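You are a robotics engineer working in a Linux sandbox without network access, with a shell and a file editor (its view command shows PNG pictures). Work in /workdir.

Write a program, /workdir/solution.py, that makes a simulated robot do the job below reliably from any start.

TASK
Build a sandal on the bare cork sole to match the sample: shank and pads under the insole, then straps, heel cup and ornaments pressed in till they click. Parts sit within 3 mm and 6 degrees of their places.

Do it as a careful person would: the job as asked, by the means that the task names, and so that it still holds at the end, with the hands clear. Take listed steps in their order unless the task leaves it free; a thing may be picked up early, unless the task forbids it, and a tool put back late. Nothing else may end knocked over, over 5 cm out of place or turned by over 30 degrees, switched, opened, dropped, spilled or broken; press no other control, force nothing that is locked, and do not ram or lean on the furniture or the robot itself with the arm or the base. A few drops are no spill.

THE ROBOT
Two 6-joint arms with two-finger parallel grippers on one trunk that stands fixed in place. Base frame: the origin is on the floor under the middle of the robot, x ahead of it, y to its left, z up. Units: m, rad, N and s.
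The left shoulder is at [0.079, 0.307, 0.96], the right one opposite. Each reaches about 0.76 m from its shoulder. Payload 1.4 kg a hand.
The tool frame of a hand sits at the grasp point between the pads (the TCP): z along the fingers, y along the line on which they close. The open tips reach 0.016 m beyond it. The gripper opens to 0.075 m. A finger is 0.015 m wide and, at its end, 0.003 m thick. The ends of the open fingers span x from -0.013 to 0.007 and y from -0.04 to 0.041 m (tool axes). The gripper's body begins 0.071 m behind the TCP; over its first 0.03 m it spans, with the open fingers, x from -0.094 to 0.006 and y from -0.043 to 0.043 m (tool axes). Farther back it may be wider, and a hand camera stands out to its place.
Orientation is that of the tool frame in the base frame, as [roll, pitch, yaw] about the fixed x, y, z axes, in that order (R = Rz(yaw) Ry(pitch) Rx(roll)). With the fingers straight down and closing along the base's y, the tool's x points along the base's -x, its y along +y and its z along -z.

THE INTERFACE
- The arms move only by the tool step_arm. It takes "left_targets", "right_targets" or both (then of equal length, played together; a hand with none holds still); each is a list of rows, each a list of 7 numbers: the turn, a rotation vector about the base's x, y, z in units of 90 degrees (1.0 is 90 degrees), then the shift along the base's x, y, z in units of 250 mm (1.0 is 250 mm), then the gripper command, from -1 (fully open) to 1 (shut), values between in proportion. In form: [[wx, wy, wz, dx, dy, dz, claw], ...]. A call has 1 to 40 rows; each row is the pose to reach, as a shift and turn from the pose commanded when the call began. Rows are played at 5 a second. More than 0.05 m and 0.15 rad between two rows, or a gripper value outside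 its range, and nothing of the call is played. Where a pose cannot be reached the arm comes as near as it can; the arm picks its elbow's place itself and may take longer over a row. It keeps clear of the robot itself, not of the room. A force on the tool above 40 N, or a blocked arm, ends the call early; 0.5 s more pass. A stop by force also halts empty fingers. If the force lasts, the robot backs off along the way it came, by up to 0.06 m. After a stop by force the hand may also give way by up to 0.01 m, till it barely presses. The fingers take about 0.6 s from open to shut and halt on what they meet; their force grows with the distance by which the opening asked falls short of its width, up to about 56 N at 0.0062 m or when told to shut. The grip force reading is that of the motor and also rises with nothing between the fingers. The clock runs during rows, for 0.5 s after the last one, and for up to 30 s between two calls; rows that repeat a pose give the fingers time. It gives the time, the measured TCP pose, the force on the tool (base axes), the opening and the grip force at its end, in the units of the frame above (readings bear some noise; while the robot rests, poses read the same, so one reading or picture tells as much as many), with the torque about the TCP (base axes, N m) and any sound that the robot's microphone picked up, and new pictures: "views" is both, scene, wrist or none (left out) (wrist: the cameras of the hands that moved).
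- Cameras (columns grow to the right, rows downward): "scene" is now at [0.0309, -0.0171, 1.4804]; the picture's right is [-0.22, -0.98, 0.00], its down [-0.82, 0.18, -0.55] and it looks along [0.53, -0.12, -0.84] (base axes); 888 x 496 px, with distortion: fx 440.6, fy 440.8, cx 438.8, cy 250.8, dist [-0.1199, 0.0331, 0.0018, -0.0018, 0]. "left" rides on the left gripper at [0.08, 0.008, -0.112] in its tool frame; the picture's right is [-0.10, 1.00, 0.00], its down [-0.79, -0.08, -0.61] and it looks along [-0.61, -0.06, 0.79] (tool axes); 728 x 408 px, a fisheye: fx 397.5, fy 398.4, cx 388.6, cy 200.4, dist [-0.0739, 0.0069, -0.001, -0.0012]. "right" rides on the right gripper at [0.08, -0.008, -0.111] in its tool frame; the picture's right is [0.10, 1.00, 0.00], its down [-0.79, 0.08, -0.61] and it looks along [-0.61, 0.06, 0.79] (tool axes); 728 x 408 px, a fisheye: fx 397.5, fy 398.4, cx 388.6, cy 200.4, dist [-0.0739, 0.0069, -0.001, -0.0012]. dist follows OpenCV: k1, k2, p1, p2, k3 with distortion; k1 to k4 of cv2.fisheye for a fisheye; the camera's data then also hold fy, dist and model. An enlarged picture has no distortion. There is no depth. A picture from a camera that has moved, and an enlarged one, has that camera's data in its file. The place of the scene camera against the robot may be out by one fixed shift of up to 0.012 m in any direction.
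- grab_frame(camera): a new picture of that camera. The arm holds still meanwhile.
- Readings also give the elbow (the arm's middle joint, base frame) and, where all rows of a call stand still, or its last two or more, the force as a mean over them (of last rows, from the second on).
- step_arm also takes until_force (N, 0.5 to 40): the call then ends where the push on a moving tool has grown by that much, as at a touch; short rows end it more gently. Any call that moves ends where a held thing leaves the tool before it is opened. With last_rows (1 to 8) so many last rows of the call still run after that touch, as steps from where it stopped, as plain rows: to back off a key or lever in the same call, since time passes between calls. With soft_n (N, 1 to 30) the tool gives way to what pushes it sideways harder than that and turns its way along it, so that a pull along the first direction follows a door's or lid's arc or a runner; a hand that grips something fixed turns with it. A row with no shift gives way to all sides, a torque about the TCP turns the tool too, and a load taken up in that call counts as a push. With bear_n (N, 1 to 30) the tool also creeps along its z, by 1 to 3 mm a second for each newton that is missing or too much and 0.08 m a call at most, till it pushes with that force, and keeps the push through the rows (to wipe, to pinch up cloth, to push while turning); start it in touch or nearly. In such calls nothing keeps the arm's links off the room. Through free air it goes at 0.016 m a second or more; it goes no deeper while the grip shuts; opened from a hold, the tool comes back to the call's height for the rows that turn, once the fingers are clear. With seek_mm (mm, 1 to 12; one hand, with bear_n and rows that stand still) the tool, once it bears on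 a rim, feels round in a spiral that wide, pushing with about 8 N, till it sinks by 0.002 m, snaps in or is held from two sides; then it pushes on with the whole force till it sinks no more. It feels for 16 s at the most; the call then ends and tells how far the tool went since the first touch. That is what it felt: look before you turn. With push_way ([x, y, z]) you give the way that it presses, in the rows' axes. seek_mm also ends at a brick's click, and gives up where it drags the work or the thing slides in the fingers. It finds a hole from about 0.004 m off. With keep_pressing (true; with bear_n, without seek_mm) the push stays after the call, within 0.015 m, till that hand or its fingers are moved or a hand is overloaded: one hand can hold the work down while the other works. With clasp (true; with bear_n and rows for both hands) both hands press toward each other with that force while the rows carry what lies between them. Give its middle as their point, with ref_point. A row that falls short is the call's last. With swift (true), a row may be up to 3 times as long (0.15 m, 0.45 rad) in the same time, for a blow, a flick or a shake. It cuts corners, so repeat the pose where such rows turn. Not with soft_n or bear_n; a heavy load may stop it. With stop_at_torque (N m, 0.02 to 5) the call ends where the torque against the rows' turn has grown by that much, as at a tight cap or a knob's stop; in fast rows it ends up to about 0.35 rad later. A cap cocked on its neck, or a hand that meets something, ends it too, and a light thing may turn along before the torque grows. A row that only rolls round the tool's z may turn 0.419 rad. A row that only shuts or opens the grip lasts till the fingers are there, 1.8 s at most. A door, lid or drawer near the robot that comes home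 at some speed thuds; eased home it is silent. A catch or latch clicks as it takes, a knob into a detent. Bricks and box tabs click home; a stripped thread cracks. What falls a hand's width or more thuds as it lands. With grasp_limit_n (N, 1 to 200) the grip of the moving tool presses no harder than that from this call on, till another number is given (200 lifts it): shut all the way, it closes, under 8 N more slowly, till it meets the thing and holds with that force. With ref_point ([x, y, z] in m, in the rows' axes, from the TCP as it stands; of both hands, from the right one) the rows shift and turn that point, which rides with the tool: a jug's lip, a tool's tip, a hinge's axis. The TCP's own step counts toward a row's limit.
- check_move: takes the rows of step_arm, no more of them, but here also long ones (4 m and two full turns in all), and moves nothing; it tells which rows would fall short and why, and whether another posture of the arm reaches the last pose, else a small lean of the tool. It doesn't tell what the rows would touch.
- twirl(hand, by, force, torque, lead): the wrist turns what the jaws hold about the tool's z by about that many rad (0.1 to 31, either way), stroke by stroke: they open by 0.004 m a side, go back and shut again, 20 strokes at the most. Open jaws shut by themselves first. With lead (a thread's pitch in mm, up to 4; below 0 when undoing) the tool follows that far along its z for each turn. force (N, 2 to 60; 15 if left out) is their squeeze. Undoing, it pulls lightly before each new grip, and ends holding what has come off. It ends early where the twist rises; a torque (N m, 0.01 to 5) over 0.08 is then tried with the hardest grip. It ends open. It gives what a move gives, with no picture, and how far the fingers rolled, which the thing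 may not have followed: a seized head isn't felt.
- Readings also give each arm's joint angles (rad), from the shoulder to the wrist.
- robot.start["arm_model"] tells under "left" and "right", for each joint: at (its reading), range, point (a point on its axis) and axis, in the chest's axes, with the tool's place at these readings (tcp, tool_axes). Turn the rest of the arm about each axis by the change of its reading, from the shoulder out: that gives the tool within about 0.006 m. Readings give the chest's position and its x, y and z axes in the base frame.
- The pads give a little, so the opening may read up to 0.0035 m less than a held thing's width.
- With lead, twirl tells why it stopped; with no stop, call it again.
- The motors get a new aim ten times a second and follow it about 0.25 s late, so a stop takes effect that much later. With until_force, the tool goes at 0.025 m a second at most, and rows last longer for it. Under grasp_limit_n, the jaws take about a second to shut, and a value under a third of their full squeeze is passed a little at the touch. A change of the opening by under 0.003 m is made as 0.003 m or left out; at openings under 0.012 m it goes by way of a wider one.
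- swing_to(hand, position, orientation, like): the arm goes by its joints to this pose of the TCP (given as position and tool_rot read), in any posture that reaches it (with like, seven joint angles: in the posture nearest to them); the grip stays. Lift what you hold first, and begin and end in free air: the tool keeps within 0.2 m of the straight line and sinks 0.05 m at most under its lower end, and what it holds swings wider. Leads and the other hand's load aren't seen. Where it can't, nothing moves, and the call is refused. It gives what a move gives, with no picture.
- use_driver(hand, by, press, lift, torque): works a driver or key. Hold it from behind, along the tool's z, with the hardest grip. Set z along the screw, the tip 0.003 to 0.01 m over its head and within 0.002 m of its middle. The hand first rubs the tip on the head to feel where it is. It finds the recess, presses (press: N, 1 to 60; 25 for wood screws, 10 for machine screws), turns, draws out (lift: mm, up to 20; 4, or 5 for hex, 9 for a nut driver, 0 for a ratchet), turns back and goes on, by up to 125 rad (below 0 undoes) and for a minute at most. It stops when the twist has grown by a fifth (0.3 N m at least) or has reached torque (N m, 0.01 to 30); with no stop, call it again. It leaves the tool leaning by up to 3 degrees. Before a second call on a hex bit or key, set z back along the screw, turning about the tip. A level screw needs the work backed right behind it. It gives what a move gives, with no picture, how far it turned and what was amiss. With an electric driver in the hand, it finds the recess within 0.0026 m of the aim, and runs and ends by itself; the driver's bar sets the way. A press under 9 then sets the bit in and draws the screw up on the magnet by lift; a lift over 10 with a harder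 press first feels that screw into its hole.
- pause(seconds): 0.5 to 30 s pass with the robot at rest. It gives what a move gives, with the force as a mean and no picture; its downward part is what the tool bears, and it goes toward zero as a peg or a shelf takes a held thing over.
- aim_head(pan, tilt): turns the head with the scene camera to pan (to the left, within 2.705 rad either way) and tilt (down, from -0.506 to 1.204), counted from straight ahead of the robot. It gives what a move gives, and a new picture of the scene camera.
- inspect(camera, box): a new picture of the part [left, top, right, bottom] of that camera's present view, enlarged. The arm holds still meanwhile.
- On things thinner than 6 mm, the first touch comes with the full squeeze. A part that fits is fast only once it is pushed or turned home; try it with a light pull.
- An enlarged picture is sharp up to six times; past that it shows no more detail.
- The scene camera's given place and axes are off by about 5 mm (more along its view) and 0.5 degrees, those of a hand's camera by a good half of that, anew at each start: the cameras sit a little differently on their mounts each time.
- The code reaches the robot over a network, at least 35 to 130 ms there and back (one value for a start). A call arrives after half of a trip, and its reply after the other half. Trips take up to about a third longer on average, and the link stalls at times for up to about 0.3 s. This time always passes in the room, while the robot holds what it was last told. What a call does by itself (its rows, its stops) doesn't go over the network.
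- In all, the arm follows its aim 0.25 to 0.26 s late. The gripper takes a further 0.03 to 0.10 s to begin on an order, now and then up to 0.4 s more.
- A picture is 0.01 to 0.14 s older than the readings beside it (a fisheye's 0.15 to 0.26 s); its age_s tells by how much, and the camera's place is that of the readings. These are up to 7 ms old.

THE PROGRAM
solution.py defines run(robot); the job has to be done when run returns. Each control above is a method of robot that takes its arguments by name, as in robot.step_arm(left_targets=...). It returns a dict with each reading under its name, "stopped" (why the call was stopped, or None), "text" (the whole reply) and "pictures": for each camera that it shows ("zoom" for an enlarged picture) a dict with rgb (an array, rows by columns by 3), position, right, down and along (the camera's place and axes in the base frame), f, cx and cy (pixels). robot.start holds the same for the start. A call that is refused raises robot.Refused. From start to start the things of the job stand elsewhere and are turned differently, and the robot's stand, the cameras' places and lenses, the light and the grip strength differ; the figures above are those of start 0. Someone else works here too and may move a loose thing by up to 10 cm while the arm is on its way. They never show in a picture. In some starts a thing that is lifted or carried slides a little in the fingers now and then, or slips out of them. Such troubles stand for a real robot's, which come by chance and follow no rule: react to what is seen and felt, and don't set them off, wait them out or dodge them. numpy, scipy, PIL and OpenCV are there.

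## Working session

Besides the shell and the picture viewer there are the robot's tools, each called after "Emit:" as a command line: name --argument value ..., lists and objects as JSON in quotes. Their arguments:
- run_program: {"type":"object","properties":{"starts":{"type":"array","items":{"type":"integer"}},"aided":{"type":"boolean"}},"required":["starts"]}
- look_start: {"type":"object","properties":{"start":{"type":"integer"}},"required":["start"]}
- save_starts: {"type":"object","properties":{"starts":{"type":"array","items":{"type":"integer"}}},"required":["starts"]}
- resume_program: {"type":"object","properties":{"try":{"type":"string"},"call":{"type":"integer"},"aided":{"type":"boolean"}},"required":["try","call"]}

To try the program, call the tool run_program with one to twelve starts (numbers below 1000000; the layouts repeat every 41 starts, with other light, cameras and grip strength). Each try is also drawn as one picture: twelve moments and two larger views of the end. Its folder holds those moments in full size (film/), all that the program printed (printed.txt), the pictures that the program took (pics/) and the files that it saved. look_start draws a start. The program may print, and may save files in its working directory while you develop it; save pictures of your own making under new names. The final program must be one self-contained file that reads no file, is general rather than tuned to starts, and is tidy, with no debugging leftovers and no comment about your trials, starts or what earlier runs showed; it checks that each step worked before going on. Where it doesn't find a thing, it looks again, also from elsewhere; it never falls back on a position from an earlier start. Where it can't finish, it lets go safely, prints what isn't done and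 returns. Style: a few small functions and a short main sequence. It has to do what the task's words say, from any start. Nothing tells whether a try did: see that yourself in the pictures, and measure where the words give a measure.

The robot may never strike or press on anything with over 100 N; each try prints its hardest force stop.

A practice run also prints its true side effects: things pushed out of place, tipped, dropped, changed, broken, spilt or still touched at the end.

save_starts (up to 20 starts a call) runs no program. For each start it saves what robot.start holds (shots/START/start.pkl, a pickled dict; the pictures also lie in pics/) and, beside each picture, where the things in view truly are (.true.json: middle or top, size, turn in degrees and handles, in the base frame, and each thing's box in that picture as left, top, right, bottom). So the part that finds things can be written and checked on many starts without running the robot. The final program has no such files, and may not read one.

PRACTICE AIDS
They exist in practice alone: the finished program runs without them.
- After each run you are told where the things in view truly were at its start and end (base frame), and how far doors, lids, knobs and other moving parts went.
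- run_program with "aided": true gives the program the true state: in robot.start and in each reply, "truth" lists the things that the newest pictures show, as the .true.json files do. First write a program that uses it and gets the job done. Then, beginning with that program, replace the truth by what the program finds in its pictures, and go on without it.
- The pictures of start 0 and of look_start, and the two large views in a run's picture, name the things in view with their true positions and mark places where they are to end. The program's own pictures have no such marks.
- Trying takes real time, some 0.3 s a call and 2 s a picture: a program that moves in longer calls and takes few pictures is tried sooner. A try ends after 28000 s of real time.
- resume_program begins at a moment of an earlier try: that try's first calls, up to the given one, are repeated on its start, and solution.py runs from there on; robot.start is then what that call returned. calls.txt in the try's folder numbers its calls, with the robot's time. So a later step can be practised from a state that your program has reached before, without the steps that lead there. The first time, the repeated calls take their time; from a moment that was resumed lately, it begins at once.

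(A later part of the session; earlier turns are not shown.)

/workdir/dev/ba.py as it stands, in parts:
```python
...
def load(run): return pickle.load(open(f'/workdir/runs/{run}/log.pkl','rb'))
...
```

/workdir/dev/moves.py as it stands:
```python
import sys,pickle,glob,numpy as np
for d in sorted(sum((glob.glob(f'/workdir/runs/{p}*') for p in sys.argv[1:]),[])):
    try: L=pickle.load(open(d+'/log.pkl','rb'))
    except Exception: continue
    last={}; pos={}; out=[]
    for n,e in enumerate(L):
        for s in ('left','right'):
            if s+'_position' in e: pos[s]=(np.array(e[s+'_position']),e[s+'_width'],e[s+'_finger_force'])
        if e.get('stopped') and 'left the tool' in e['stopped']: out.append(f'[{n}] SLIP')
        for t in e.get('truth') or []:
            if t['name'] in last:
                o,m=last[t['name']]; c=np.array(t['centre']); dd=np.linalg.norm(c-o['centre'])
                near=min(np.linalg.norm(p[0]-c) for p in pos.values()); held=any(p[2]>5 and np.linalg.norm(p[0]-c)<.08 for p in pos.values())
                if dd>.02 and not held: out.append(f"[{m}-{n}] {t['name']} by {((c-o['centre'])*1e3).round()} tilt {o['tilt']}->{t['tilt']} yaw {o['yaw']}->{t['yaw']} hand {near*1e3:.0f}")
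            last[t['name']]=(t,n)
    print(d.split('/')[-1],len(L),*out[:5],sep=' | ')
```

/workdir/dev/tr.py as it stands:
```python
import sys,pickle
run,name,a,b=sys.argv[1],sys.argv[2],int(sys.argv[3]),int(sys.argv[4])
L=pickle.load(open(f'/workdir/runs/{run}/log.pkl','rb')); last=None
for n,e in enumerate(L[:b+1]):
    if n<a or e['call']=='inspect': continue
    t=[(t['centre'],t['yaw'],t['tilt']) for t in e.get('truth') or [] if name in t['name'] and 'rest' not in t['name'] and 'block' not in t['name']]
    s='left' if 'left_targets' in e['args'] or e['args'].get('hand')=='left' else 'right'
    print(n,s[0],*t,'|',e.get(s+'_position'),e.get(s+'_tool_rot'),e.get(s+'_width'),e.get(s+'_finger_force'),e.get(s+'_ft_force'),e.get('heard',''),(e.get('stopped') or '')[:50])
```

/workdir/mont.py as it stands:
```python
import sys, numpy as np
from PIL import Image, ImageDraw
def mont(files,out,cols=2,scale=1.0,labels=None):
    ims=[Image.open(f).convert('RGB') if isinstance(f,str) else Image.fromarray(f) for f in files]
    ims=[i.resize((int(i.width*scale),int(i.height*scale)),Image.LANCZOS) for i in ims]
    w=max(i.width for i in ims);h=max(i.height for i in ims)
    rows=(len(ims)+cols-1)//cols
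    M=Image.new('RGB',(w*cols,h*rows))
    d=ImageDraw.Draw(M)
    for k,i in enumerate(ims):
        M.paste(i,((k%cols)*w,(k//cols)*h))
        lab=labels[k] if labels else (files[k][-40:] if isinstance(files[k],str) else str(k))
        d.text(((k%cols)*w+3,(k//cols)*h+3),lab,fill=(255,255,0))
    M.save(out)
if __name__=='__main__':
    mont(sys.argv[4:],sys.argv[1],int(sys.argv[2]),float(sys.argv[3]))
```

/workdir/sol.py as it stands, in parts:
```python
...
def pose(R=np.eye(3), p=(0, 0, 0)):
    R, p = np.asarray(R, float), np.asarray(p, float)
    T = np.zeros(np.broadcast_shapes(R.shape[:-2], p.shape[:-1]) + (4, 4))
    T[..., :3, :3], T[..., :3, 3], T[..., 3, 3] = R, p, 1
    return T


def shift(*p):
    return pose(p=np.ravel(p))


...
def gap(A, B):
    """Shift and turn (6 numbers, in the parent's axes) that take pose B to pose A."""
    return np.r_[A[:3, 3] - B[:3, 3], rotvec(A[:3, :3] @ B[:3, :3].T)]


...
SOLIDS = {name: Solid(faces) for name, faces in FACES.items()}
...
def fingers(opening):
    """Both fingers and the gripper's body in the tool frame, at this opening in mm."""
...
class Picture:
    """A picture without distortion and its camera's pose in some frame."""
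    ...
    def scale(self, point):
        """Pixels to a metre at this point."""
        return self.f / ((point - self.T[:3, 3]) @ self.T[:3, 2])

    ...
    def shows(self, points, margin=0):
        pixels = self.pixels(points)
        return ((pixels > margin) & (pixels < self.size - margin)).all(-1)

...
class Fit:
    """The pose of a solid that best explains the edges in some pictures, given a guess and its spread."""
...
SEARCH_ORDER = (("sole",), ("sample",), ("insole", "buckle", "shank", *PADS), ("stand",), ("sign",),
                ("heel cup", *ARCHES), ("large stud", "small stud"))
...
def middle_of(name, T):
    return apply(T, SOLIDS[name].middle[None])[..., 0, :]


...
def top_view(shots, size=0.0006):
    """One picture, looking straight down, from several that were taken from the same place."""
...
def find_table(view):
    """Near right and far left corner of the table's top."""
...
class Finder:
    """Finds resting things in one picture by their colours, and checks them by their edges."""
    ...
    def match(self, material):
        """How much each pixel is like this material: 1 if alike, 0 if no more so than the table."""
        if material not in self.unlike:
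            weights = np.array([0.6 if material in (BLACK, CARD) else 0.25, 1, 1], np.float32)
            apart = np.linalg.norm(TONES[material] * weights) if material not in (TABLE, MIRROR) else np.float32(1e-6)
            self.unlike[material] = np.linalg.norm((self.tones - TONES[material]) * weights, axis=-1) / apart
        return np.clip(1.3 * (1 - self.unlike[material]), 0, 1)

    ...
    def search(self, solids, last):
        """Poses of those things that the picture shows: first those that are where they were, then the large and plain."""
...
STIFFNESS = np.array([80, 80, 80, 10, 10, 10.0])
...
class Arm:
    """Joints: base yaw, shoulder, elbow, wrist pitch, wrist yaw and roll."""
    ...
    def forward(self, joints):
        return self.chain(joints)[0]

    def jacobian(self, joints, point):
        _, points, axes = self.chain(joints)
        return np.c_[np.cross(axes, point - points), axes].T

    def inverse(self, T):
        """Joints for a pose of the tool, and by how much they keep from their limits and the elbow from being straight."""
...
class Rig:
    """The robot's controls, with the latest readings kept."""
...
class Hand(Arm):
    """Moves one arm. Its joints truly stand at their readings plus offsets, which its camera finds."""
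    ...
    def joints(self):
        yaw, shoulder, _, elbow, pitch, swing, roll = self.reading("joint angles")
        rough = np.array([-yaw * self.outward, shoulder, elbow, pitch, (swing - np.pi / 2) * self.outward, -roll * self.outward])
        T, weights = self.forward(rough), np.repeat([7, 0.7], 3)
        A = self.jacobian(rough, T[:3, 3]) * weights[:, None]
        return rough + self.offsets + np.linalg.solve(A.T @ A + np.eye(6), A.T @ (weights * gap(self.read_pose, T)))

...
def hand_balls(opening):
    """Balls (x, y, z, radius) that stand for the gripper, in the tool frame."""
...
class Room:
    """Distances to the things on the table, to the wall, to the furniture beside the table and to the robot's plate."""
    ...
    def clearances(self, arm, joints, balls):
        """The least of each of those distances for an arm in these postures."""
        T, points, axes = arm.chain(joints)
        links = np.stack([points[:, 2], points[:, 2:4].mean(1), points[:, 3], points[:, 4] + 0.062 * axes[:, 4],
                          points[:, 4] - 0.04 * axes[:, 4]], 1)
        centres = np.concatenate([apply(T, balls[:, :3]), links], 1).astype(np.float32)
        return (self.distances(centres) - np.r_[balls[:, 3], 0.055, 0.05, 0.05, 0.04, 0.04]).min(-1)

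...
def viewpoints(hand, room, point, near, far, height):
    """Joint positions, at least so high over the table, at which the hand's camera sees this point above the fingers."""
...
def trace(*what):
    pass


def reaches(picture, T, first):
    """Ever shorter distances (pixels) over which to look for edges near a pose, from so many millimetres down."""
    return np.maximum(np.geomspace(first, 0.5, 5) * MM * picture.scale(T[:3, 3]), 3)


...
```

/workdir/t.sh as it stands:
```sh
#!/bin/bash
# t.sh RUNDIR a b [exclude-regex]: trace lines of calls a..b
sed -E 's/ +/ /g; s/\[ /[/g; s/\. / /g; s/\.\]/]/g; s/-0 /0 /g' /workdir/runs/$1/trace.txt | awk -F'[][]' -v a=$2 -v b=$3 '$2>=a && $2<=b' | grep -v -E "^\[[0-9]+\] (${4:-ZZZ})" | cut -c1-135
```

```bash
cd /workdir && cat > dev/press.py <<'E'
import sys,re,glob
rows={}
for d in sorted(sum((glob.glob(f'/workdir/runs/{p}*') for p in sys.argv[1:]),[])):
    name=None; mode='held'; seq=None; last=0
    for l in open(d+'/trace.txt'):
        m=re.match(r'\[(\d+)\] (\w+) ?(.*)',l)
        if not m: continue
        n,w,r=int(m[1]),m[2],m[3]
        if w=='gripped': name=re.match(r'[a-z ]+',r)[0].strip(); mode='held'
        if w=='over': mode='tip'
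        if w=='pressed':
            f=int(r.split()[0]); fz=float(re.findall(r'\[([^\]]*)\]',r)[1].split(',')[2]); snap=re.search(r'\] (\d+) (TRUE|$)',r)[1]!='0'
            if f==12: seq=[]; rows.setdefault((name,mode),[]).append((d.split('/')[-1][:3]+d.split('start')[1],seq))
            seq.append(f"{fz:.0f}{'*' if snap else ''}{'B' if f>12 and n-last>1 else ''}"); last=n
for k,v in sorted(rows.items()):
    print(k,' | '.join(f"{','.join(s[-2:])}({len(s)})" for r,s in v))
E
python3 dev/press.py 055 057
```

```text
('buckle', 'held') 26,29(5) | 14,18*(2) | 10,2B(2) | 18,1B(3) | 10,1B(2) | 9,1B(2) | 1(1) | 18,21*(3) | 18,24*(3) | 17,21*(3) | 10,-1B(2) | 11,0*B(2) | 18,4*B(3) | 21,2B(4) | 16,2B(3) | 26,3B(5) | 20,2B(3) | 19,-0*B(3)
('buckle', 'tip') 17,22*(3) | 18,-1*B(3)
('heel cup', 'held') 14,18*(2) | 19,22*(3) | 19,22*(3) | 10,18*(2) | 13,18*(2) | 17,2B(3) | 13,18*(2) | 18,24*(3) | 19,22*(3) | 19,23*(3) | 18,22*(3) | 19,21*(3) | 18,21*(3) | 18,22*(3)
('instep strap', 'held') 18,21*(3) | 12,19*(2) | 18,23*(3) | 18,22*(3) | 18,22*(3) | 19,23*(3) | 17,22*(3) | 12,18*(2) | 18,22*(3) | 11,18*(2) | 19,23*(3) | 13,17*(2) | 18,21*(3)
('large stud', 'held') 10*(1) | 27,30(5) | 13,18*(2) | 24,27(5) | 12,18*(2) | 13,1B(2) | 13*(1) | 24,3B(5) | 17,0B(3) | 11,-0*B(2)
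('large stud', 'tip') 12,18*(2) | 10,16*(2)
('small stud', 'held') 26,6(5) | 25,7(4) | 26,29(5) | 26,28(5) | 10,18*(2) | 23,8(4) | 12*(1) | 26,28(5) | 26,30(5) | 10,17*(2) | 26,28(5) | 13,19*(2) | 11*(1) | 27,1B(5) | 18,2B(3) | 11,19*(2)
('small stud', 'tip') 9,18*(2) | 9,17*(2) | 10,18*(2) | 9,16*(2)
('toe strap', 'held') 17,23*(3) | 19,22*(3) | 12,19*(2) | 20,24*(3) | 20,23*(3) | 18,20*(3) | 18,23*(3) | 18,24*(3) | 18,23*(3) | 12,17*(2) | 19,22*(3) | 18,21*(3) | 19,24*(3)
('wide strap', 'held') 22,27*(4) | 20,24*(3) | 18,21*(3) | 20,24*(3) | 23,6*(4) | 17,22*(3) | 18,21*(3) | 20,24*(3) | 18,21*(3) | 12,18*(2) | 19,23*(3) | 17,22*(3) | 18,22*(3)
```

```bash
cd /workdir && cat > dev/blocked.py <<'E'
import sys,re,glob,pickle; sys.path[:0]=['/workdir']
from sol import *
np.set_printoptions(precision=2,suppress=True,linewidth=200)
out=[]
for d in sorted(glob.glob('/workdir/runs/057*')):
    try: L=pickle.load(open(d+'/log.pkl','rb'))
    except Exception: continue
    seq=[]
    for l in open(d+'/trace.txt'):
        m=re.match(r'\[(\d+)\] pressed (\d+)',l)
        if not m: continue
        n,f=int(m[1]),int(m[2]); blocked=L[n]['call']=='swing_to'; n-=blocked
        e=L[n]; side='left' if 'left_targets' in e['args'] else 'right'; arm=Arm(side)
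        if f==12:
            p=[x for x in L[:n] if side+'_position' in x][-1]
            T=pose(Rotation.from_euler('xyz',p[side+'_tool_rot']).as_matrix(),p[side+'_position']); j=arm.inverse(T)[0]
        J=arm.jacobian(j,(T@shift(0,0,.015))[:3,3]); dj=-f*J[2]/STIFFNESS; g=gap(arm.forward(j+dj),T)
        out.append((blocked,np.linalg.norm(g[:3]),np.linalg.norm(g[3:]),dj,f,d[-7:],n,(e['stopped'] or '')[:90]))
ok=sorted([o for o in out if not o[0]],key=lambda o:-o[1])[:8]
for o in ok+[o for o in out if o[0]]: print(o[0],'%.3f %.2f'%o[1:3],*o[3:])
E
python3 dev/blocked.py
```

```text
False 0.172 0.51 [-0.    0.19  0.11  0.2   0.1  -0.  ] 28 _start7 643 
False 0.165 0.56 [ 0.    0.15  0.12  0.29 -0.03  0.01] 28 _start7 691 
False 0.163 0.50 [-0.    0.16  0.1   0.22  0.05 -0.01] 24 _start7 569 
False 0.160 0.46 [-0.    0.18  0.1   0.08 -0.29  0.  ] 28 _start9 425 
False 0.157 0.52 [-0.    0.18  0.12  0.21  0.11  0.01] 32 start11 547 
False 0.156 0.48 [0.   0.19 0.12 0.18 0.   0.  ] 32 _start4 450 
False 0.153 0.45 [ 0.    0.16  0.1   0.19 -0.06  0.  ] 24 _start9 264 
False 0.149 0.44 [-0.    0.16  0.1   0.17  0.09 -0.  ] 24 _start7 642 
True 0.156 0.47 [-0.    0.16  0.1   0.21 -0.05 -0.  ] 24 _start0 443 stopped in row 5 (right hand): the arm was blocked; the commanded pose is now the measured
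True 0.162 0.51 [-0.    0.12  0.09  0.31  0.04 -0.  ] 19 _start0 536 stopped in row 5 (right hand): the arm was blocked; the commanded pose is now the measured
True 0.169 0.54 [-0.    0.15  0.1   0.29  0.07  0.01] 24 _start0 577 stopped in row 5 (right hand): the arm was blocked (hand on something outside); the comman
True 0.160 0.51 [-0.    0.12  0.09  0.3   0.05 -0.  ] 19 _start0 616 stopped in row 5 (right hand): the arm was blocked (hand on something outside); the comman
True 0.142 0.45 [-0.    0.12  0.08  0.24  0.04 -0.  ] 19 _start0 653 stopped in row 5 (right hand): the arm was blocked; the commanded pose is now the measured
True 0.112 0.35 [-0.    0.08  0.05  0.22  0.03 -0.  ] 12 _start0 703 stopped in row 5 (right hand): the arm was blocked; the commanded pose is now the measured
True 0.124 0.37 [-0.    0.13  0.08  0.15  0.09  0.  ] 19 _start4 490 stopped in row 5 (right hand): the arm was blocked (hand on something outside); the comman
True 0.138 0.42 [-0.    0.13  0.08  0.19  0.12  0.01] 19 _start4 530 stopped in row 5 (right hand): the arm was blocked (hand on something outside); the comman
True 0.143 0.42 [-0.    0.14  0.08  0.2   0.02  0.  ] 19 _start4 610 stopped in row 5 (right hand): the arm was blocked (hand on something outside); the comman
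True 0.146 0.49 [-0.    0.13  0.09  0.26  0.08  0.  ] 24 _start5 523 stopped in row 5 (right hand): the arm was blocked; the commanded pose is now the measured
True 0.188 0.58 [-0.    0.19  0.12  0.26  0.06 -0.02] 28 _start7 570 stopped in row 5 (right hand): the arm was blocked (hand on something outside); the comman
True 0.172 0.53 [-0.    0.16  0.1   0.25  0.11 -0.01] 24 _start7 606 stopped in row 5 (right hand): the arm was blocked (hand on something outside); the comman
True 0.194 0.59 [-0.    0.22  0.13  0.23  0.12 -0.  ] 32 _start7 644 stopped in row 5 (right hand): the arm was blocked (hand on something outside); the comman
True 0.185 0.57 [-0.    0.17  0.11  0.3   0.03 -0.  ] 24 _start7 657 stopped in row 5 (right hand): the arm was blocked (hand on something outside); the comman
True 0.186 0.64 [ 0.    0.17  0.13  0.34 -0.04  0.01] 32 _start7 692 stopped in row 5 (left hand): the arm was blocked (hand on something outside); the command
True 0.182 0.53 [-0.    0.2   0.11  0.1  -0.34  0.01] 32 _start9 426 stopped in row 5 (right hand): the arm was blocked; the commanded pose is now the measured
True 0.152 0.46 [-0.    0.16  0.1   0.19  0.12  0.01] 24 _start9 502 stopped in row 5 (right hand): the arm was blocked (hand on something outside); the comman
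True 0.161 0.49 [-0.    0.16  0.1   0.21  0.13  0.01] 24 _start9 582 stopped in row 5 (right hand): the arm was blocked (hand on something outside); the comman
True 0.165 0.50 [-0.    0.16  0.1   0.23  0.11  0.01] 24 _start9 629 stopped in row 5 (right hand): the arm was blocked (hand on something outside); the comman
True 0.166 0.54 [ 0.    0.15  0.11  0.27 -0.08  0.01] 24 _start9 672 stopped in row 5 (left hand): the arm was blocked; the commanded pose is now the measured 
True 0.148 0.44 [-0.    0.14  0.09  0.22  0.02  0.  ] 19 _start9 728 stopped in row 5 (right hand): the arm was blocked; the commanded pose is now the measured
```

```bash
cd /workdir && ./t.sh 057_start4 540 710 'sole|carrier|at grasp|stand|sign|sample' | head -90
```

```text
[540] evenness 0.748327328872877 0.8680412371134021 25.220735073089617
[540] large stud l q 0.75 n 350 [4.7 -5.6 4.6 -0.8 -0.3 -0.4]
[542] evenness 0.7516274411617426 0.5867158671586716 27.0241379737854
[542] large stud l q 0.75 n 350 [-0.8 4.2 1.7 -1.2 -0.5 -1.3]
[544] evenness 0.64456106870229 0.503540812523295 26.693298816680922
[544] large stud l q 0.64 n 341 [1.8 -0.6 0 -0.3 -0.3 1 ]
[546] evenness 0.6848209783156833 0.5425940138142747 26.809382438659668
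[546] large stud l q 0.68 n 345 [-1 -0.7 -0.3 -0.1 0.1 -0.5]
[549] felt large stud [-0.8 -1.1 0.9] [1.6, -1.3, -0.2]
[553] gripped large stud 20.6 22.000000130503928 29.4
[555] hold large stud l q 0.63 n 523 [0.7 0.1 0.3 5.1 -4.8 0.4]
[557] hold large stud l q 0.37 n 526 [-0.2 -0.7 -0.2 -1.4 -1 0.4]
[557] TROUBLE the large stud is not held as it should be
[569] scan [41.8 -23.6 74 ] {'large stud': array([411., -232., 748])}
[574] evenness 0.8894117647058825 0.8471794871794871 24.70391750335694
[574] large stud l q 0.89 n 359 [8.8 -4.6 4.7 -2 -1.5 -0.1]
[576] evenness 0.5007320644216691 0.4437984496124031 23.74645471572876
[576] large stud l q 0.50 n 348 [-2.3 2.4 1.9 0.2 0.1 -0.3]
[576] TROUBLE the large stud is not where it was
[581] scan [42 -23.7 74 ] {'large stud': array([411., -233., 748])}
[583] evenness 0.924901185770751 0.9010050251256282 23.515030145645156
[583] large stud r q 0.92 n 367 [3.4 3.8 -2.5 -0.1 -0.1 -0.2]
[585] evenness 0.7968586387434554 0.8228511530398323 22.979441881179795
[585] large stud r q 0.80 n 353 [1.9 -0.7 -1 -0.8 -0.3 -0.7]
[588] felt large stud [1.8 -1.4 0.1] [-0.5, 1.6, 3.2]
[594] gripped large stud 20.7 22.000000130503928 28.4
[596] hold large stud r q 0.70 n 521 [-0.2 0.1 0.4 -1.2 1.1 -1.3]
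[598] hold large stud r q 0.55 n 525 [-0.2 0 0.1 0.7 -0.4 -0.1]
[598] aim [-5.3 5.7 -18 -0.7 0.5 0.7] miss 8.6 tilt 1.4 TRUE [4.4 -6.1 17.8] yaw -17.0 tilt 1
[600] hold large stud r q 0.64 n 521 [0.2 -0.1 0.3 1 -1.3 0 ]
[600] aim [-1.2 -0.5 -10.3 -1.8 2.2 -0.1] miss 0.9 tilt 2.0 TRUE [0.4 -0.1 9.8] yaw -16.0 tilt 1
[602] hold large stud r q 0.65 n 520 [0.1 0.1 0 -0.2 0.1 0 ]
[602] aim [0.2 1.1 -3.1 0.3 -0.3 -0.2] miss 1.6 tilt 0.4 TRUE [-0.6 -1.1 2.8] yaw -16.0 tilt 4
[604] hold large stud r q 0.57 n 508 [-0.1 0.1 0 0.2 -0.5 -0.1]
[604] aim [-0.9 -1.4 -4.5 -0.5 0.5 -0.1] miss 0.9 tilt 0.2 TRUE [0.4 0.9 3.8] yaw -16.0 tilt 3
[605] landed [1.2 -0.1 -3.3 0.1 -0.3 0.1]
[607] down [0.3 0.1 -3.6 0 -0.2 0.1] TRUE [-0.6 -0.1 -4.2] yaw -17.0 tilt 4
[609] pressed 12 [-0.9 -1.3 -0.9 -0.5 0.1 0.2] [0.5, 1.8, 12.7] 0 TRUE [-0.6 -0.1 1.4] yaw -17.0 tilt 3
[611] pressed 19 [1.2 1 3.1 0.3 -0.4 -0.1] [1.2, 1.8, 1.3] 0 TRUE [0.4 -0.1 1.4] yaw -17.0 tilt 3
[611] TROUBLE the robot refused: row 1 steps farther than a row can; nothing moved
[620] scan [41.8 -22.7 74 ] {'large stud': array([412., -229., 748])}
[622] evenness 0.8272583201267829 0.8748712667353243 17.668691873550422
[622] large stud r q 0.83 n 354 [3.3 3.4 -18.3 179.4 1.5 0.7]
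[624] evenness 0.7995391705069127 0.803287108371854 20.262079238891584
[624] large stud r q 0.80 n 368 [0.1 2.7 -0.6 1.2 0.6 0.1]
[627] felt large stud [0.1 0.4 0.6] [-1.2, -0.7, 5.6]
[631] gripped large stud 20.7 22.000000130503928 29.0
[633] hold large stud r q 0.55 n 516 [0 0.3 -0.1 0.5 -0.7 -0.3]
[635] hold large stud r q 0.15 n 516 [-0.1 -0.1 0.8 0.1 -0.1 0 ]
[636] put down [-0.9 0.5 -2.9 3.3 4.3 -3.7]
[644] evenness 0.6966950959488274 0.6730331969076854 13.837840557098403
[644] large stud l q 0.70 n 382 [-0.6 -4.3 1.9 -1.4 -4 1.9]
[646] evenness 0.5408602150537635 0.5242230347349179 12.583483457565304
[646] large stud l q 0.54 n 375 [-0.9 -1.1 0.2 -0.2 0.6 -0.6]
[646] TROUBLE the large stud is not where it was
[651] scan [32.8 -11.9 74 ] {'large stud': array([331., -114., 748])}
[656] evenness 0.9778290993071593 0.9469888207717274 27.25087642669677
[656] large stud l q 0.98 n 419 [-2.3 -3.7 3.8 1 1.5 -1.1]
[658] evenness 0.976686507936508 0.9515240543518179 34.927538633346565
[658] large stud l q 0.98 n 396 [-0.6 1 -0.1 1.5 -1.1 0.4]
[661] felt large stud [-1.4 0.5 0.1] [0.1, 0.2, 2.1]
[666] TROUBLE it slipped out of the fingers
[671] scan [32.6 -12 74 ] {}
[674] scan [37.2 -14.8 74 ] {}
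[677] scan [37.2 3.6 74 ] {}
[681] scan [37.2 -33.2 74 ] {}
[684] scan [57.2 -14.8 74 ] {}
[686] scan [57.2 3.6 74 ] {}
[688] scan [57.2 -33.2 74 ] {}
[692] scan [37.2 22 74 ] {}
[694] scan [57.2 22 74 ] {}
[697] scan [37.2 40.4 74 ] {}
[700] scan [57.2 40.4 74 ] {}
[703] scan [37.2 58.8 74 ] {}
[706] scan [57.2 58.8 74 ] {}
[706] TROUBLE the large stud is nowhere to be seen
[708] END shank TRUE [-0.3 -1.2 -0.1] yaw 0.0 tilt 0
[708] END heel pad TRUE [0.9 -0.5 -0.6] yaw 72.0 tilt 0
[708] END forefoot pad TRUE [-0.6 0.1 -0.6] yaw 0.0 tilt 0
[708] END insole TRUE [0 -1 -0.1] yaw 0.0 tilt 0
[708] END toe strap TRUE [0.1 0.2 -0.2] yaw 0.0 tilt 0
[708] END wide strap TRUE [-0.1 0.1 -0.1] yaw 0.0 tilt 0
[708] END instep strap TRUE [0.4 -0.1 -0.2] yaw 0.0 tilt 0
[708] END heel cup TRUE [-0.1 -0.2 -0.1] yaw 0.0 tilt 0
[708] END small stud TRUE [0.1 0.2 0.4] yaw -67.0 tilt 0
[708] END buckle TRUE [-0.1 0.1 1.1] yaw -1.0 tilt 0
[708] END large stud TRUE [78.4 778.9 -834.6] yaw 66.0 tilt 180
[708] WALL 1523
```

```bash
cd /workdir && python3 dev/tr.py 057_start4 'large dome' 655 670; python3 mont.py v/m.png 4 0.45 runs/057_start4/f05{42,44,55,57,76}*large*.jpg runs/057_start4/f06{00,22,24,35,46,58}*large*.jpg
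```

```text
655 l ([0.32, -0.12, 0.747], 41.0, 32) | [0.3412, -0.0893, 0.846] [3.128, 0.424, 0.948] 0.0596 0.0 [1.8, -1.9, -0.6]  
657 l ([0.32, -0.12, 0.747], 41.0, 32) | [0.3307, -0.1103, 0.7955] [-3.122, 0.505, 0.934] 0.0324 0.0 [2.8, -1.8, 0.2]  
659 l ([0.32, -0.12, 0.747], 41.0, 32) | [0.3301, -0.1099, 0.7946] [-3.121, 0.505, 0.936] 0.0324 0.1 [0.7, 0.1, -0.2]  
660 l ([0.317, -0.118, 0.747], 35.0, 32) | [0.3158, -0.1143, 0.7645] [-3.096, 0.464, 0.95] 0.0324 0.1 [-1.4, 1.1, 0.3]  
661 l ([0.317, -0.118, 0.747], 35.0, 32) | [0.3181, -0.1207, 0.7633] [-3.117, 0.47, 0.939] 0.0324 0.0 [0.1, 0.2, 2.1]  
662 l ([0.317, -0.118, 0.747], 35.0, 32) | [0.3173, -0.1213, 0.7654] [-3.115, 0.47, 0.939] 0.0324 0.0 [-1.1, 0.7, 0.1]  
663 l ([0.317, -0.118, 0.747], 35.0, 32) | [0.3172, -0.1214, 0.7655] [-3.117, 0.468, 0.938] 0.0324 0.1 [0.5, -0.9, -0.8]  
664 l ([0.317, -0.118, 0.747], 35.0, 32) | [0.3175, -0.1215, 0.7651] [-3.119, 0.469, 0.935] 0.0324 0.0 [1.5, -0.8, 0.1]  
665 l ([0.319, -0.118, 0.751], 73.0, 120) | [0.3182, -0.1218, 0.7649] [-3.122, 0.469, 0.936] 0.014 22.6 [-0.6, 1.0, 0.6]  stopped in row 2 (left hand): the held thing left 
666 l ([0.319, -0.118, 0.751], 73.0, 120) | [0.3185, -0.1219, 0.7653] [-3.124, 0.47, 0.935] 0.0139 29.2 [0.8, 0.1, 0.1]  
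667 l ([0.312, 0.384, 1.002], -167.0, 122) | [0.3128, 0.3861, 1.0107] [-3.056, 0.229, 3.061] 0.0139 29.5 [2.2, 1.0, 1.4]  
668 l ([0.121, 0.403, 1.018], -103.0, 118) | [0.1221, 0.4044, 1.0283] [-3.121, 0.19, -2.102] 0.0139 29.3 [-0.5, -0.6, 0.1]  
669 r ([0.121, 0.403, 1.017], -103.0, 118) | [0.3338, -0.3023, 0.956] [-2.974, -0.239, -1.779] 0.0749 0.0 [-0.9, 0.1, 0.0]  
670 r ([0.121, 0.404, 1.017], -103.0, 118) | [0.3308, -0.1072, 0.9003] [3.124, -0.434, -0.635] 0.0749 0.0 [0.3, 0.5, -0.9]  
```

View /workdir/v/m.png

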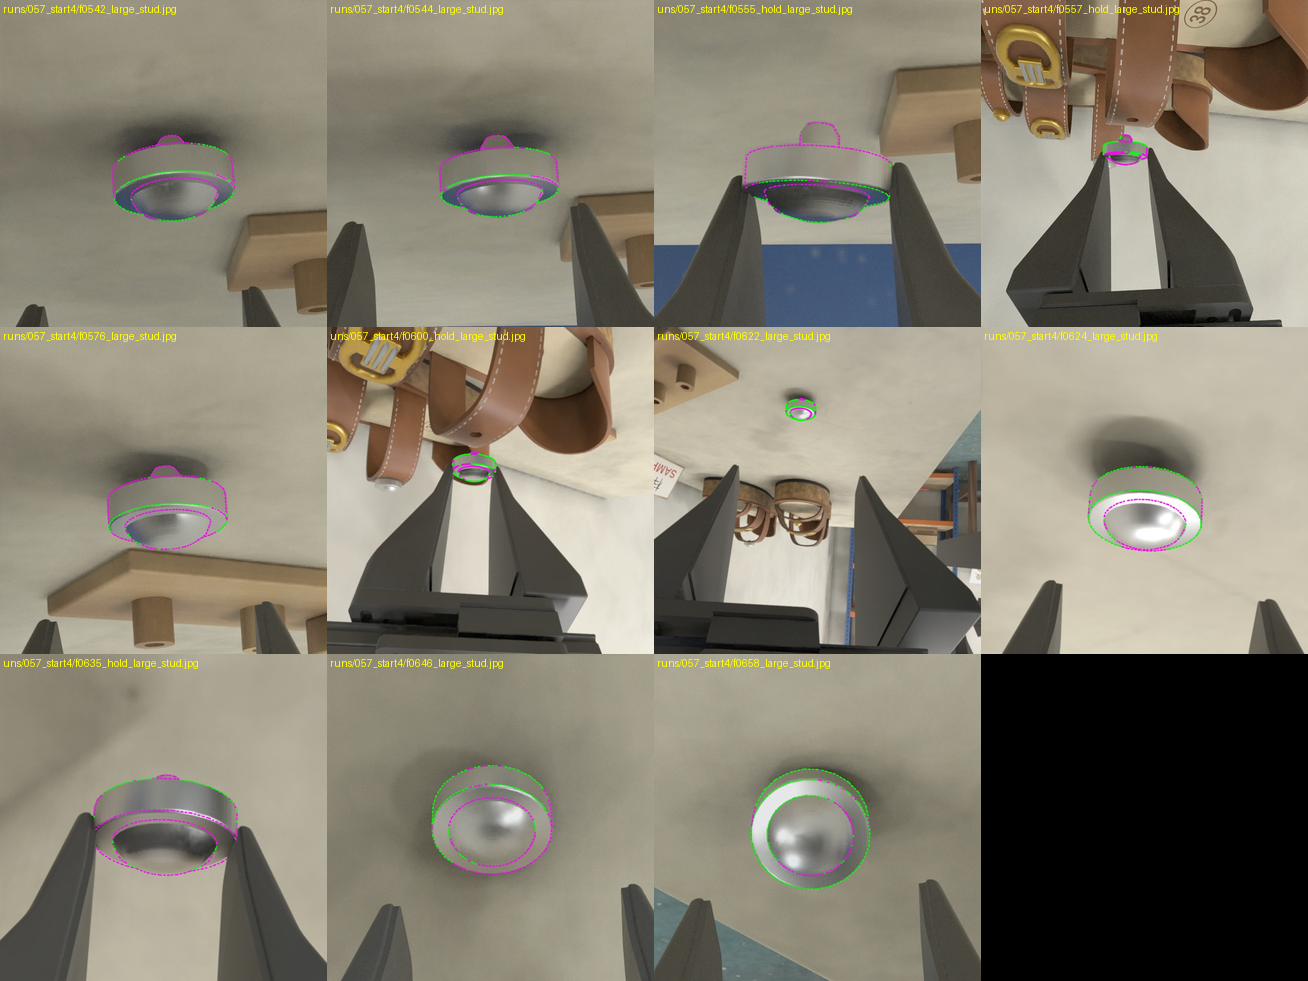

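```bash
cd /workdir && ./t.sh 057_start4 656 666; echo; ./t.sh 057_start9 455 640 'sole|carrier|stand|sign|sample|aim|hold|heel|large|buckle' | head -70; python3 dev/moves.py 057 | cut -c1-170 | head -40
```

```text
[656] evenness 0.9778290993071593 0.9469888207717274 27.25087642669677
[656] large stud l q 0.98 n 419 [-2.3 -3.7 3.8 1 1.5 -1.1]
[658] evenness 0.976686507936508 0.9515240543518179 34.927538633346565
[658] large stud l q 0.98 n 396 [-0.6 1 -0.1 1.5 -1.1 0.4]
[661] felt large stud [-1.4 0.5 0.1] [0.1, 0.2, 2.1]
[664] at grasp [2 0.3 0.3 1.3 1.4 3.5]
[666] TROUBLE it slipped out of the fingers

[459] evenness 0.9533705017739483 0.9078543220710839 22.278010845184326
[459] small stud r q 0.95 n 362 [-1.5 -6.1 -2 -3.1 0.8 -1.3]
[461] evenness 0.9604060913705583 0.8867240598096964 24.452087879180915
[461] small stud r q 0.96 n 359 [-0.3 1.4 0 3.7 1.3 -0.3]
[463] evenness 0.9621095750128009 0.8558035714285713 26.477577686309807
[463] small stud r q 0.96 n 351 [0.8 -0.9 -0.5 0.8 0.9 0.4]
[466] felt small stud [0.8 1.2 3.9] [0.5, 2.2, 2.2]
[469] at grasp [-2.2 -2.2 0.1 -6.3 5.5 0.2]
[470] at grasp [0.2 0.6 0.1 -0.9 -3.5 0.4]
[471] gripped small stud 12.7 14.00000013051193 30.4
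[486] landed [-1.1 0 -1 1 0.5 2.2]
[488] down [-0.9 -1.4 -1.4 1.1 0.3 0.1] TRUE [-1.2 -1.8 -0.2] yaw -11.0 tilt 5
[496] landed [0 -1 -2 1 1.4 1.5]
[498] down [0.3 0.1 -4.9 0.8 0.9 0.7] TRUE [-0.2 0.2 -4.2] yaw -11.0 tilt 5
[500] pressed 12 [-1 0.1 -1.3 0.6 0.9 0.3] [1.6, 1.1, 11.8] 0 TRUE [-0.2 0.2 1.4] yaw -12.0 tilt 5
[501] pressed 19 [-3.2 -0.4 -3.7 0.4 1.2 0.4] [0.0, -0.3, 17.7] 0 TRUE [-0.2 0.2 1.4] yaw -12.0 tilt 6
[503] pressed 24 [2.1 -0.3 1.6 0.5 -0.3 -0.2] [-0.4, 0.0, 2.5] 0 TRUE [-0.2 0.2 1.4] yaw -12.0 tilt 6
[503] TROUBLE the robot refused: row 1 steps farther than a row can; nothing moved
[512] scan [37.4 -10.3 74 ] {'small stud': array([376., -96., 745])}
[514] evenness 0.9719771665801765 0.9256086564472498 21.38250470161438
[514] small stud r q 0.97 n 352 [0.2 -1.9 -6.8 -3.8 -9.5 4.6]
[514] TROUBLE no hand can get at the small stud
[516] scan [37.4 -10.3 74 ] {'small stud': array([376., -95., 747])}
[521] evenness 0.9120654396728018 0.955595026642984 17.695671319961548
[521] small stud l q 0.91 n 372 [4.7 -18.7 -14.2 138.8 34.7 11.4]
[523] TROUBLE there is no clear way
[525] scan [38.1 -11.4 74 ] {'small stud': array([372., -96., 745])}
[527] evenness 0.9410282258064516 0.9468902865129281 28.691473007202163
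[527] small stud r q 0.94 n 382 [-1.4 -3.3 -2.9 -1 3.4 -2.4]
[529] evenness 0.9434931506849316 0.937657254682695 27.226119041442875
[529] small stud r q 0.94 n 410 [0.6 1.8 0.7 9.8 1.7 -1.6]
[531] evenness 0.937856033143449 0.9150326797385622 24.3332290649414
[531] small stud r q 0.94 n 374 [0.4 -1.7 0.6 -11.1 -0.8 1.4]
[534] felt small stud [-0.8 -0.3 4.2] [-0.3, -0.1, 4.8]
[537] at grasp [-0.3 0.3 -1.3 -1.2 3.4 -3.5]
[538] at grasp [-0.3 -0.2 -0.8 0.3 1.5 4.6]
[539] gripped small stud 12.5 14.00000013051193 30.0
[546] landed [-0.2 -0.5 -2.4 0 -0.2 -0.1]
[548] down [-0.8 -0.6 -3.2 -0.1 0.4 -0.1] TRUE [-1.2 -0.8 -0.2] yaw 58.0 tilt 7
[550] pressed 12 [-1.1 -0.9 -3.6 -0.7 0.4 0.1] [-0.8, 0.5, 11.4] 0 TRUE [-0.2 0.2 1.4] yaw 58.0 tilt 7
[551] pressed 19 [-2.6 -1.4 -6.4 -1.2 0.7 0.1] [-0.1, -1.0, 18.7] 1 TRUE [-0.2 0.2 -0.6] yaw 58.0 tilt 1
[555] BUILT small stud TRUE [-0.2 0.2 0.4] yaw 58.0 tilt 0
[555] CHECKPOINT small stud t 1197.0 wall 1225
[564] felt buckle [0.9 0.2 0.7] [-0.5, 0.3, -0.5]
[567] at grasp [1.3 0.9 -3.2 0.8 -0.8 0.5]
[568] at grasp [-1.1 0.2 0.2 0.4 0.6 -0.3]
[569] gripped buckle 26.7 27.45651277634088 29.2
[576] landed [-1.2 -0.1 -1.7 -0.2 -0.7 0.5]
[578] down [-1 -0.1 -2.2 0.1 0.1 0.6] TRUE [-0.1 0.1 -1.8] yaw 1.0 tilt 1
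[580] pressed 12 [-2.7 -0.5 -0.5 0 0.7 0.5] [-1.0, -0.7, 9.9] 0 TRUE [-0.1 0.1 2.1] yaw 1.0 tilt 1
[581] pressed 19 [-5.2 -0.6 -2.9 -0.3 1.2 0.6] [-0.3, -0.2, 20.0] 0 TRUE [-0.1 0.1 2.1] yaw 0.0 tilt 1
[583] pressed 24 [-0.7 0.5 2.6 -0.4 -0.3 0.3] [-1.5, -1.7, 2.4] 0 TRUE [-0.1 0.1 2.1] yaw 1.0 tilt 0
[583] TROUBLE the robot refused: row 1 steps farther than a row can; nothing moved
[593] scan [65.2 -35.9 74 ] {'buckle': array([652., -359., 765])}
[603] felt buckle [1.4 -0.5 0.5] [1.3, -1.0, 0.4]
[606] at grasp [-0.5 0.7 -3.7 0.2 8.7 0.6]
[607] at grasp [2.1 -0.6 3.6 -0.1 -12 -1.8]
[608] at grasp [0.3 0.1 2 -0.9 -5 1.2]
[610] gripped buckle 26.5 27.45651277634088 29.3
[623] landed [0.8 1.5 -0.3 -0.1 -0.2 0 ]
[625] down [-0.8 -0.1 -2.6 -0.4 0.4 0.2] TRUE [-0.1 0.1 -1.8] yaw 0.0 tilt 0
[627] pressed 12 [-2.5 -0.2 -0.7 -0.4 0.6 0.4] [-0.7, -0.4, 11.8] 0 TRUE [-0.1 0.1 2.1] yaw 0.0 tilt 0
[628] pressed 19 [-4 -1.4 -3 -0.6 1 0.4] [-1.0, 0.3, 19.2] 0 TRUE [-0.1 0.1 2.1] yaw 0.0 tilt 0
[630] pressed 24 [0.4 0.1 1.7 0 -0.1 -0.1] [0.5, -0.2, -0.3] 1 TRUE [-0.1 0.1 1.1] yaw 0.0 tilt 0
[634] BUILT buckle TRUE [-0.1 0.1 1.1] yaw 0.0 tilt 0
[634] CHECKPOINT buckle t 1378.3 wall 1411
[639] evenness 0.9415847310584153 0.9315068493150687 14.077122211456295
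057_start0 | 799
057_start10 | 594
057_start11 | 594
057_start3 | 34
057_start4 | 709 | [665] SLIP | [675-676] large dome stud by [  425.   518. -1010.] tilt 117->180 yaw -104.0->-113.0 hand 1253
057_start5 | 557
057_start6 | 31
057_start7 | 709 | [284] SLIP
057_start9 | 736 | [393-394] small dome stud by [-50.  19.  -1.] tilt 0->42 yaw 114.0->107.0 hand 60
```

```bash
cd /workdir && cat > dev/t_cal.py <<'E'
import sys,pickle; sys.path[:0]=['/workdir','/workdir/dev']
from sol import *
np.set_printoptions(precision=3,suppress=True,linewidth=200)
r=sys.argv[1]
L=pickle.load(open(f'/workdir/runs/{r}/log.pkl','rb'))
shots=[dict(e['pictures']['zoom'],rgb=cv2.imdecode(e['pictures']['zoom']['jpg'],1)) for e in L if e['call']=='inspect' and e['args']['camera']=='scene'][:9]
v=top_view(shots); tab=find_table(v); P=Finder(v,tab).search({n:SOLIDS[n] for n in sum(SEARCH_ORDER,())},{})
room=Room(tab,[(SOLIDS[n],T) for n,T in P.items()]); print(tab)
class R: start=dict(L[0],pictures={k:dict(v,rgb=cv2.imdecode(v['jpg'],1)) for k,v in L[0]['pictures'].items()})
rig=Rig(R); [rig.readings.update({k:v for k,v in e.items() if k!='pictures'}) for e in L]
for side in('left','right'):
    h=Hand(rig,side); print(side,h.joints,room.clearances(h,h.joints[None],hand_balls(75)).ravel())
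    spots=viewpoints(h,room,P['sole'][:3,3]+[0,0,.034],.2,.34,.09); g=spots[h.forward(spots)[:,2,3].argmax()]; print(len(spots),g,h.forward(g)[:3,3])
    for s in np.linspace(0,1,8):
        j=h.joints+[s*(g[0]-h.joints[0]),0,0,0,0,0]; print(j[0].round(2),room.clearances(h,j[None],hand_balls(75)).ravel(),end='; ')
    print()
E
python3 dev/t_cal.py 057_start6; ./t.sh 057_start0 690 800 'sole|carrier|stand|sign|sample|aim|heel|large' | head -24; python3 dev/tr.py 057_start0 buckle 700 760 | cut -c1-120 | awk '{k=$3$4$5$6$7} k!=p{print} {p=k}' | head -30
```

```text
[[ 0.276 -0.332]
 [ 0.696  0.868]]
left [ 1.093 -0.555  2.003  1.505  0.02  -0.059] [0.299 0.124 0.271]
53 [ 0.106  0.523  0.655  1.258 -0.456  1.545] [0.572 0.321 1.153]
1.09 [0.299 0.124 0.271]; 0.95 [0.299 0.124 0.271]; 0.81 [0.299 0.124 0.271]; 0.67 [0.299 0.125 0.271]; 0.53 [0.299 0.125 0.271]; 0.39 [0.299 0.125 0.271]; 0.25 [0.299 0.125 0.271]; 0.11 [0.299 0.125 0.271]; 
right [-1.098 -0.55   2.002  1.494 -0.003 -0.   ] [0.299 0.018 0.271]
12 [ 0.876  0.659  1.032  0.93  -0.383  0.113] [0.43  0.054 0.977]
-1.1 [0.299 0.018 0.271]; -0.82 [ 0.299 -0.002  0.271]; -0.53 [0.299 0.014 0.271]; -0.25 [0.299 0.036 0.271]; 0.03 [0.299 0.052 0.271]; 0.31 [0.289 0.076 0.271]; 0.59 [0.278 0.101 0.271]; 0.88 [0.274 0.12  0.271]; 
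[690] hold buckle r q 0.70 n 384 [0.7 0 0.6 0.8 0 -0.4]
[692] hold buckle r q 0.72 n 409 [0.9 0.1 0.1 0.2 -0.3 0 ]
[694] hold buckle r q 0.67 n 459 [3.2 -0.1 0 0.6 -1.2 -1.8]
[696] hold buckle r q 0.65 n 425 [0.8 0 -0.2 0.1 1.3 0.2]
[698] hold buckle r q 0.69 n 416 [1.1 0 -0.1 -0.1 0.1 0.1]
[699] landed [-0.3 0.1 -2.1 -1 0 -0.3]
[701] down [-0.1 -0.1 -2.9 -0.4 0.2 0 ] TRUE [-1.1 0.1 -1.8] yaw 1.0 tilt 1
[704] pressed 12 [2.4 0.4 4.1 0.1 -0.8 -0.2] [0.5, 0.8, 0.6] 0 TRUE [-0.7 0 4.1] yaw -1.0 tilt 1
[704] TROUBLE the robot refused: row 1 steps farther than a row can; nothing moved
[713] scan [67.1 -58.8 74 ] {'buckle': array([676., -518., 761])}
[715] buckle r q 0.85 n 348 [4.2 -0.7 -2 -0.2 1 1 ]
[717] buckle r q 0.60 n 324 [-3.9 2.8 3.9 -0.9 0.4 -1.5]
[719] buckle r q 0.65 n 332 [-0.4 -2.5 -0.1 -0.5 0.1 -0.2]
[722] felt buckle [3.5 -1.1 -0.2] [0.4, -0.4, 0.3]
[725] at grasp [-0.9 0 -0.4 1.5 7.7 -1.1]
[726] gripped buckle 27.5 34.6096573563661 27.1
[728] hold buckle r q 0.45 n 445 [5.4 -2 -0.4 4.3 2.9 -12.6]
[730] hold buckle r q 0.45 n 440 [0.1 -0.9 0.5 -1.4 -0.4 -0.7]
[731] put down [0.4 0 -1.5 -6.2 -6.8 -1.4]
[736] buckle r q 0.87 n 390 [0.1 -1.3 -1.4 1.1 0.9 -6.3]
[738] buckle r q 0.82 n 387 [-0.2 2.5 1.2 0.2 -0.1 0.2]
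[741] felt buckle [1.7 0.1 -0.1] [-0.7, 0.5, 1.8]
[744] at grasp [1.1 -0.1 -0.9 0.3 0.7 0.3]
[745] gripped buckle 2.0 28.140362240114023 35.5
700 r ([0.565, -0.174, 0.819], -178.0, 1) | [0.5526, -0.1702, 0.838] [3.131, 1.014, 3.136] 0.0264 26.5 [2.0, 0.5, 4.7]  
703 r ([0.568, -0.174, 0.822], -179.0, 1) | [0.5557, -0.17, 0.8418] [3.112, 1.033, 3.117] 0.0264 43.4 [-0.6, 0.0, 0.4]  
704 r ([0.567, -0.174, 0.821], -179.0, 1) | [0.5549, -0.1698, 0.8412] [3.117, 1.03, 3.121] 0.0264 44.0 [0.5, 0.8, 0.6]  
706 r ([0.568, -0.174, 0.84], -179.0, 1) | [0.5561, -0.1695, 0.8605] [3.107, 1.04, 3.114] 0.0264 43.7 [-0.1, -0.3, -1.3]
707 r ([0.676, -0.519, 0.78], 169.0, 2) | [0.6662, -0.5176, 0.8001] [3.117, 0.99, 2.901] 0.0264 43.4 [-4.4, 1.7, 0.4]  
708 r ([0.679, -0.52, 0.763], 169.0, 1) | [0.6702, -0.5182, 0.784] [3.119, 1.002, 2.905] 0.0264 43.7 [0.4, 0.3, 0.1]  
710 r ([0.68, -0.52, 0.762], 169.0, 1) | [0.6702, -0.5183, 0.7839] [3.119, 1.002, 2.902] 0.0374 0.0 [-1.3, 0.4, -0.3]  
726 r ([0.685, -0.525, 0.762], 147.0, 5) | [0.6743, -0.5145, 0.7835] [-3.138, 0.909, 2.436] 0.0275 27.1 [1.9, -0.3, -0.1
727 r ([0.683, -0.526, 0.789], 147.0, 5) | [0.6727, -0.5154, 0.8095] [-3.129, 0.904, 2.44] 0.0275 27.4 [1.1, -0.2, -0.5]
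729 r ([0.485, -0.413, 0.765], 112.0, 4) | [0.4823, -0.3965, 0.7838] [3.109, 0.941, 1.808] 0.0275 27.1 [1.2, 0.0, -0.8] 
731 r ([0.485, -0.411, 0.745], 113.0, 4) | [0.4819, -0.397, 0.7639] [3.1, 0.93, 1.81] 0.0275 27.5 [-0.4, 0.8, 0.5]  
732 r ([0.486, -0.411, 0.746], 113.0, 4) | [0.4827, -0.3968, 0.7643] [3.094, 0.93, 1.806] 0.0275 27.3 [2.2, 0.2, -1.2]  
733 r ([0.486, -0.41, 0.744], 113.0, 0) | [0.4827, -0.396, 0.7642] [3.094, 0.93, 1.808] 0.0447 0.0 [0.7, -1.1, 0.1]  
745 r ([0.5, -0.406, 0.755], 114.0, 93) | [0.5025, -0.4053, 0.7811] [3.061, 0.374, 1.911] 0.002 35.5 [1.4, 0.7, 4.7]  
746 r ([0.482, -0.409, 0.76], 113.0, 95) | [0.4861, -0.4076, 0.7874] [3.126, 0.354, 1.927] 0.002 27.8 [-2.0, 0.4, -0.6] 
749 r ([0.483, -0.41, 0.776], 113.0, 95) | [0.4876, -0.4066, 0.8035] [3.122, 0.356, 1.928] 0.002 27.7 [0.4, -0.4, -0.3] 
750 r ([0.503, -0.407, 0.774], 113.0, 91) | [0.5049, -0.4058, 0.8016] [3.054, 0.38, 1.907] 0.002 28.2 [2.0, 0.0, -0.4]  
751 r ([0.501, -0.407, 0.755], 113.0, 92) | [0.5033, -0.4046, 0.7823] [3.056, 0.379, 1.911] 0.002 28.1 [-0.8, 0.3, 0.0] 
753 r ([0.501, -0.407, 0.754], 113.0, 90) | [0.5034, -0.4042, 0.7822] [3.058, 0.382, 1.913] 0.038 0.1 [-1.4, -0.3, -1.8]
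```

```bash
cd /workdir && cat > dev/t_shiny.py <<'E'
import sys,re,glob; sys.path[:0]=['/workdir','/workdir/dev']
from unwrap import *
import sol
np.set_printoptions(precision=2,suppress=True,linewidth=200)
# collect pictures of the large stud once
import os
if not os.path.exists('/workdir/v/shiny.pkl'):
    out=[]
    for d in sorted(glob.glob('/workdir/runs/05[57]*')):
        if not os.path.exists(d+'/log.pkl'): continue
        F,L=load(d.split('/')[-1]); k=0
        for n,what,p,T,G,tool,w in F:
            if what in('large stud','hold large stud') and p.scale(T[:3,3])>1200 and p.shows(T[:3,3],20):
                t=[t for t in L[n].get('truth') or [] if t['name'].startswith('large')]
                if t and np.linalg.norm(middle_of('large stud',T)-t[0]['centre'])<.025: out.append((d[-11:],n,what,p.__dict__|dict(jpg=L[p.n]['pictures']['zoom']['jpg']),T,tool,w))
    pickle.dump(out,open('/workdir/v/shiny.pkl','wb'))
res={}
for r,n,what,pd,T,tool,w in pickle.load(open('/workdir/v/shiny.pkl','rb')):
    p=Picture.__new__(Picture); p.__dict__.update(pd); p.rgb=cv2.imdecode(pd['jpg'],1); S=SOLIDS['large stud']; others=[(fingers(round(w,1)),tool)]
    def q(X): return Fit([(p,others)],S,X,[.003,.003,.002,.02,.02,.1],reaches(p,X,3.5))
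    f=q(T); off=[shift(*d)@T for d in np.array([[1,0,0],[-1,0,0],[0,1,0],[0,-1,0]])*.022]; off=[X for X in off if p.shows(X[:3,3],20)]
    g=q(shift(.002,-.002,0)@T)
    res.setdefault(r,[]).append((f.quality,max([q(X).quality for X in off] or [0]),np.linalg.norm(middle_of('large stud',f.T)-middle_of('large stud',g.T))*1e3))
for r,v in res.items():
    v=np.array(v); print(r,len(v),'true min/med',v[:,0].min().round(2),np.median(v[:,0]).round(2),'false med/max',np.median(v[:,1]).round(2),v[:,1].max().round(2),'repeat',np.percentile(v[:,2],[50,90]))
E
python3 dev/t_shiny.py
```

```text
/055_start0 2 true min/med 0.0 0.0 false med/max 0.0 0.01 repeat [2.83 2.83]
/055_start2 8 true min/med 0.68 0.92 false med/max 0.14 0.32 repeat [0.05 0.24]
/055_start4 11 true min/med 0.57 0.95 false med/max 0.02 0.25 repeat [0.2  1.38]
/055_start7 4 true min/med 0.0 0.43 false med/max 0.19 0.33 repeat [1.56 2.83]
/055_start8 15 true min/med 0.0 0.94 false med/max 0.1 0.22 repeat [0.14 1.43]
/055_start9 12 true min/med 0.62 0.92 false med/max 0.03 0.29 repeat [0.55 2.04]
/057_start0 15 true min/med 0.0 0.94 false med/max 0.02 0.27 repeat [0.4  2.83]
057_start10 15 true min/med 0.0 0.92 false med/max 0.2 0.28 repeat [0.09 0.16]
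057_start11 16 true min/med 0.41 0.87 false med/max 0.16 0.45 repeat [0.49 1.52]
/057_start4 27 true min/med 0.13 0.72 false med/max 0.11 0.24 repeat [0.36 1.71]
/057_start5 7 true min/med 0.92 0.95 false med/max 0.09 0.29 repeat [0.13 0.2 ]
/057_start7 16 true min/med 0.0 0.94 false med/max 0.1 0.32 repeat [0.69 2.17]
/057_start9 31 true min/med 0.48 0.66 false med/max 0.12 0.32 repeat [0.54 1.78]
```

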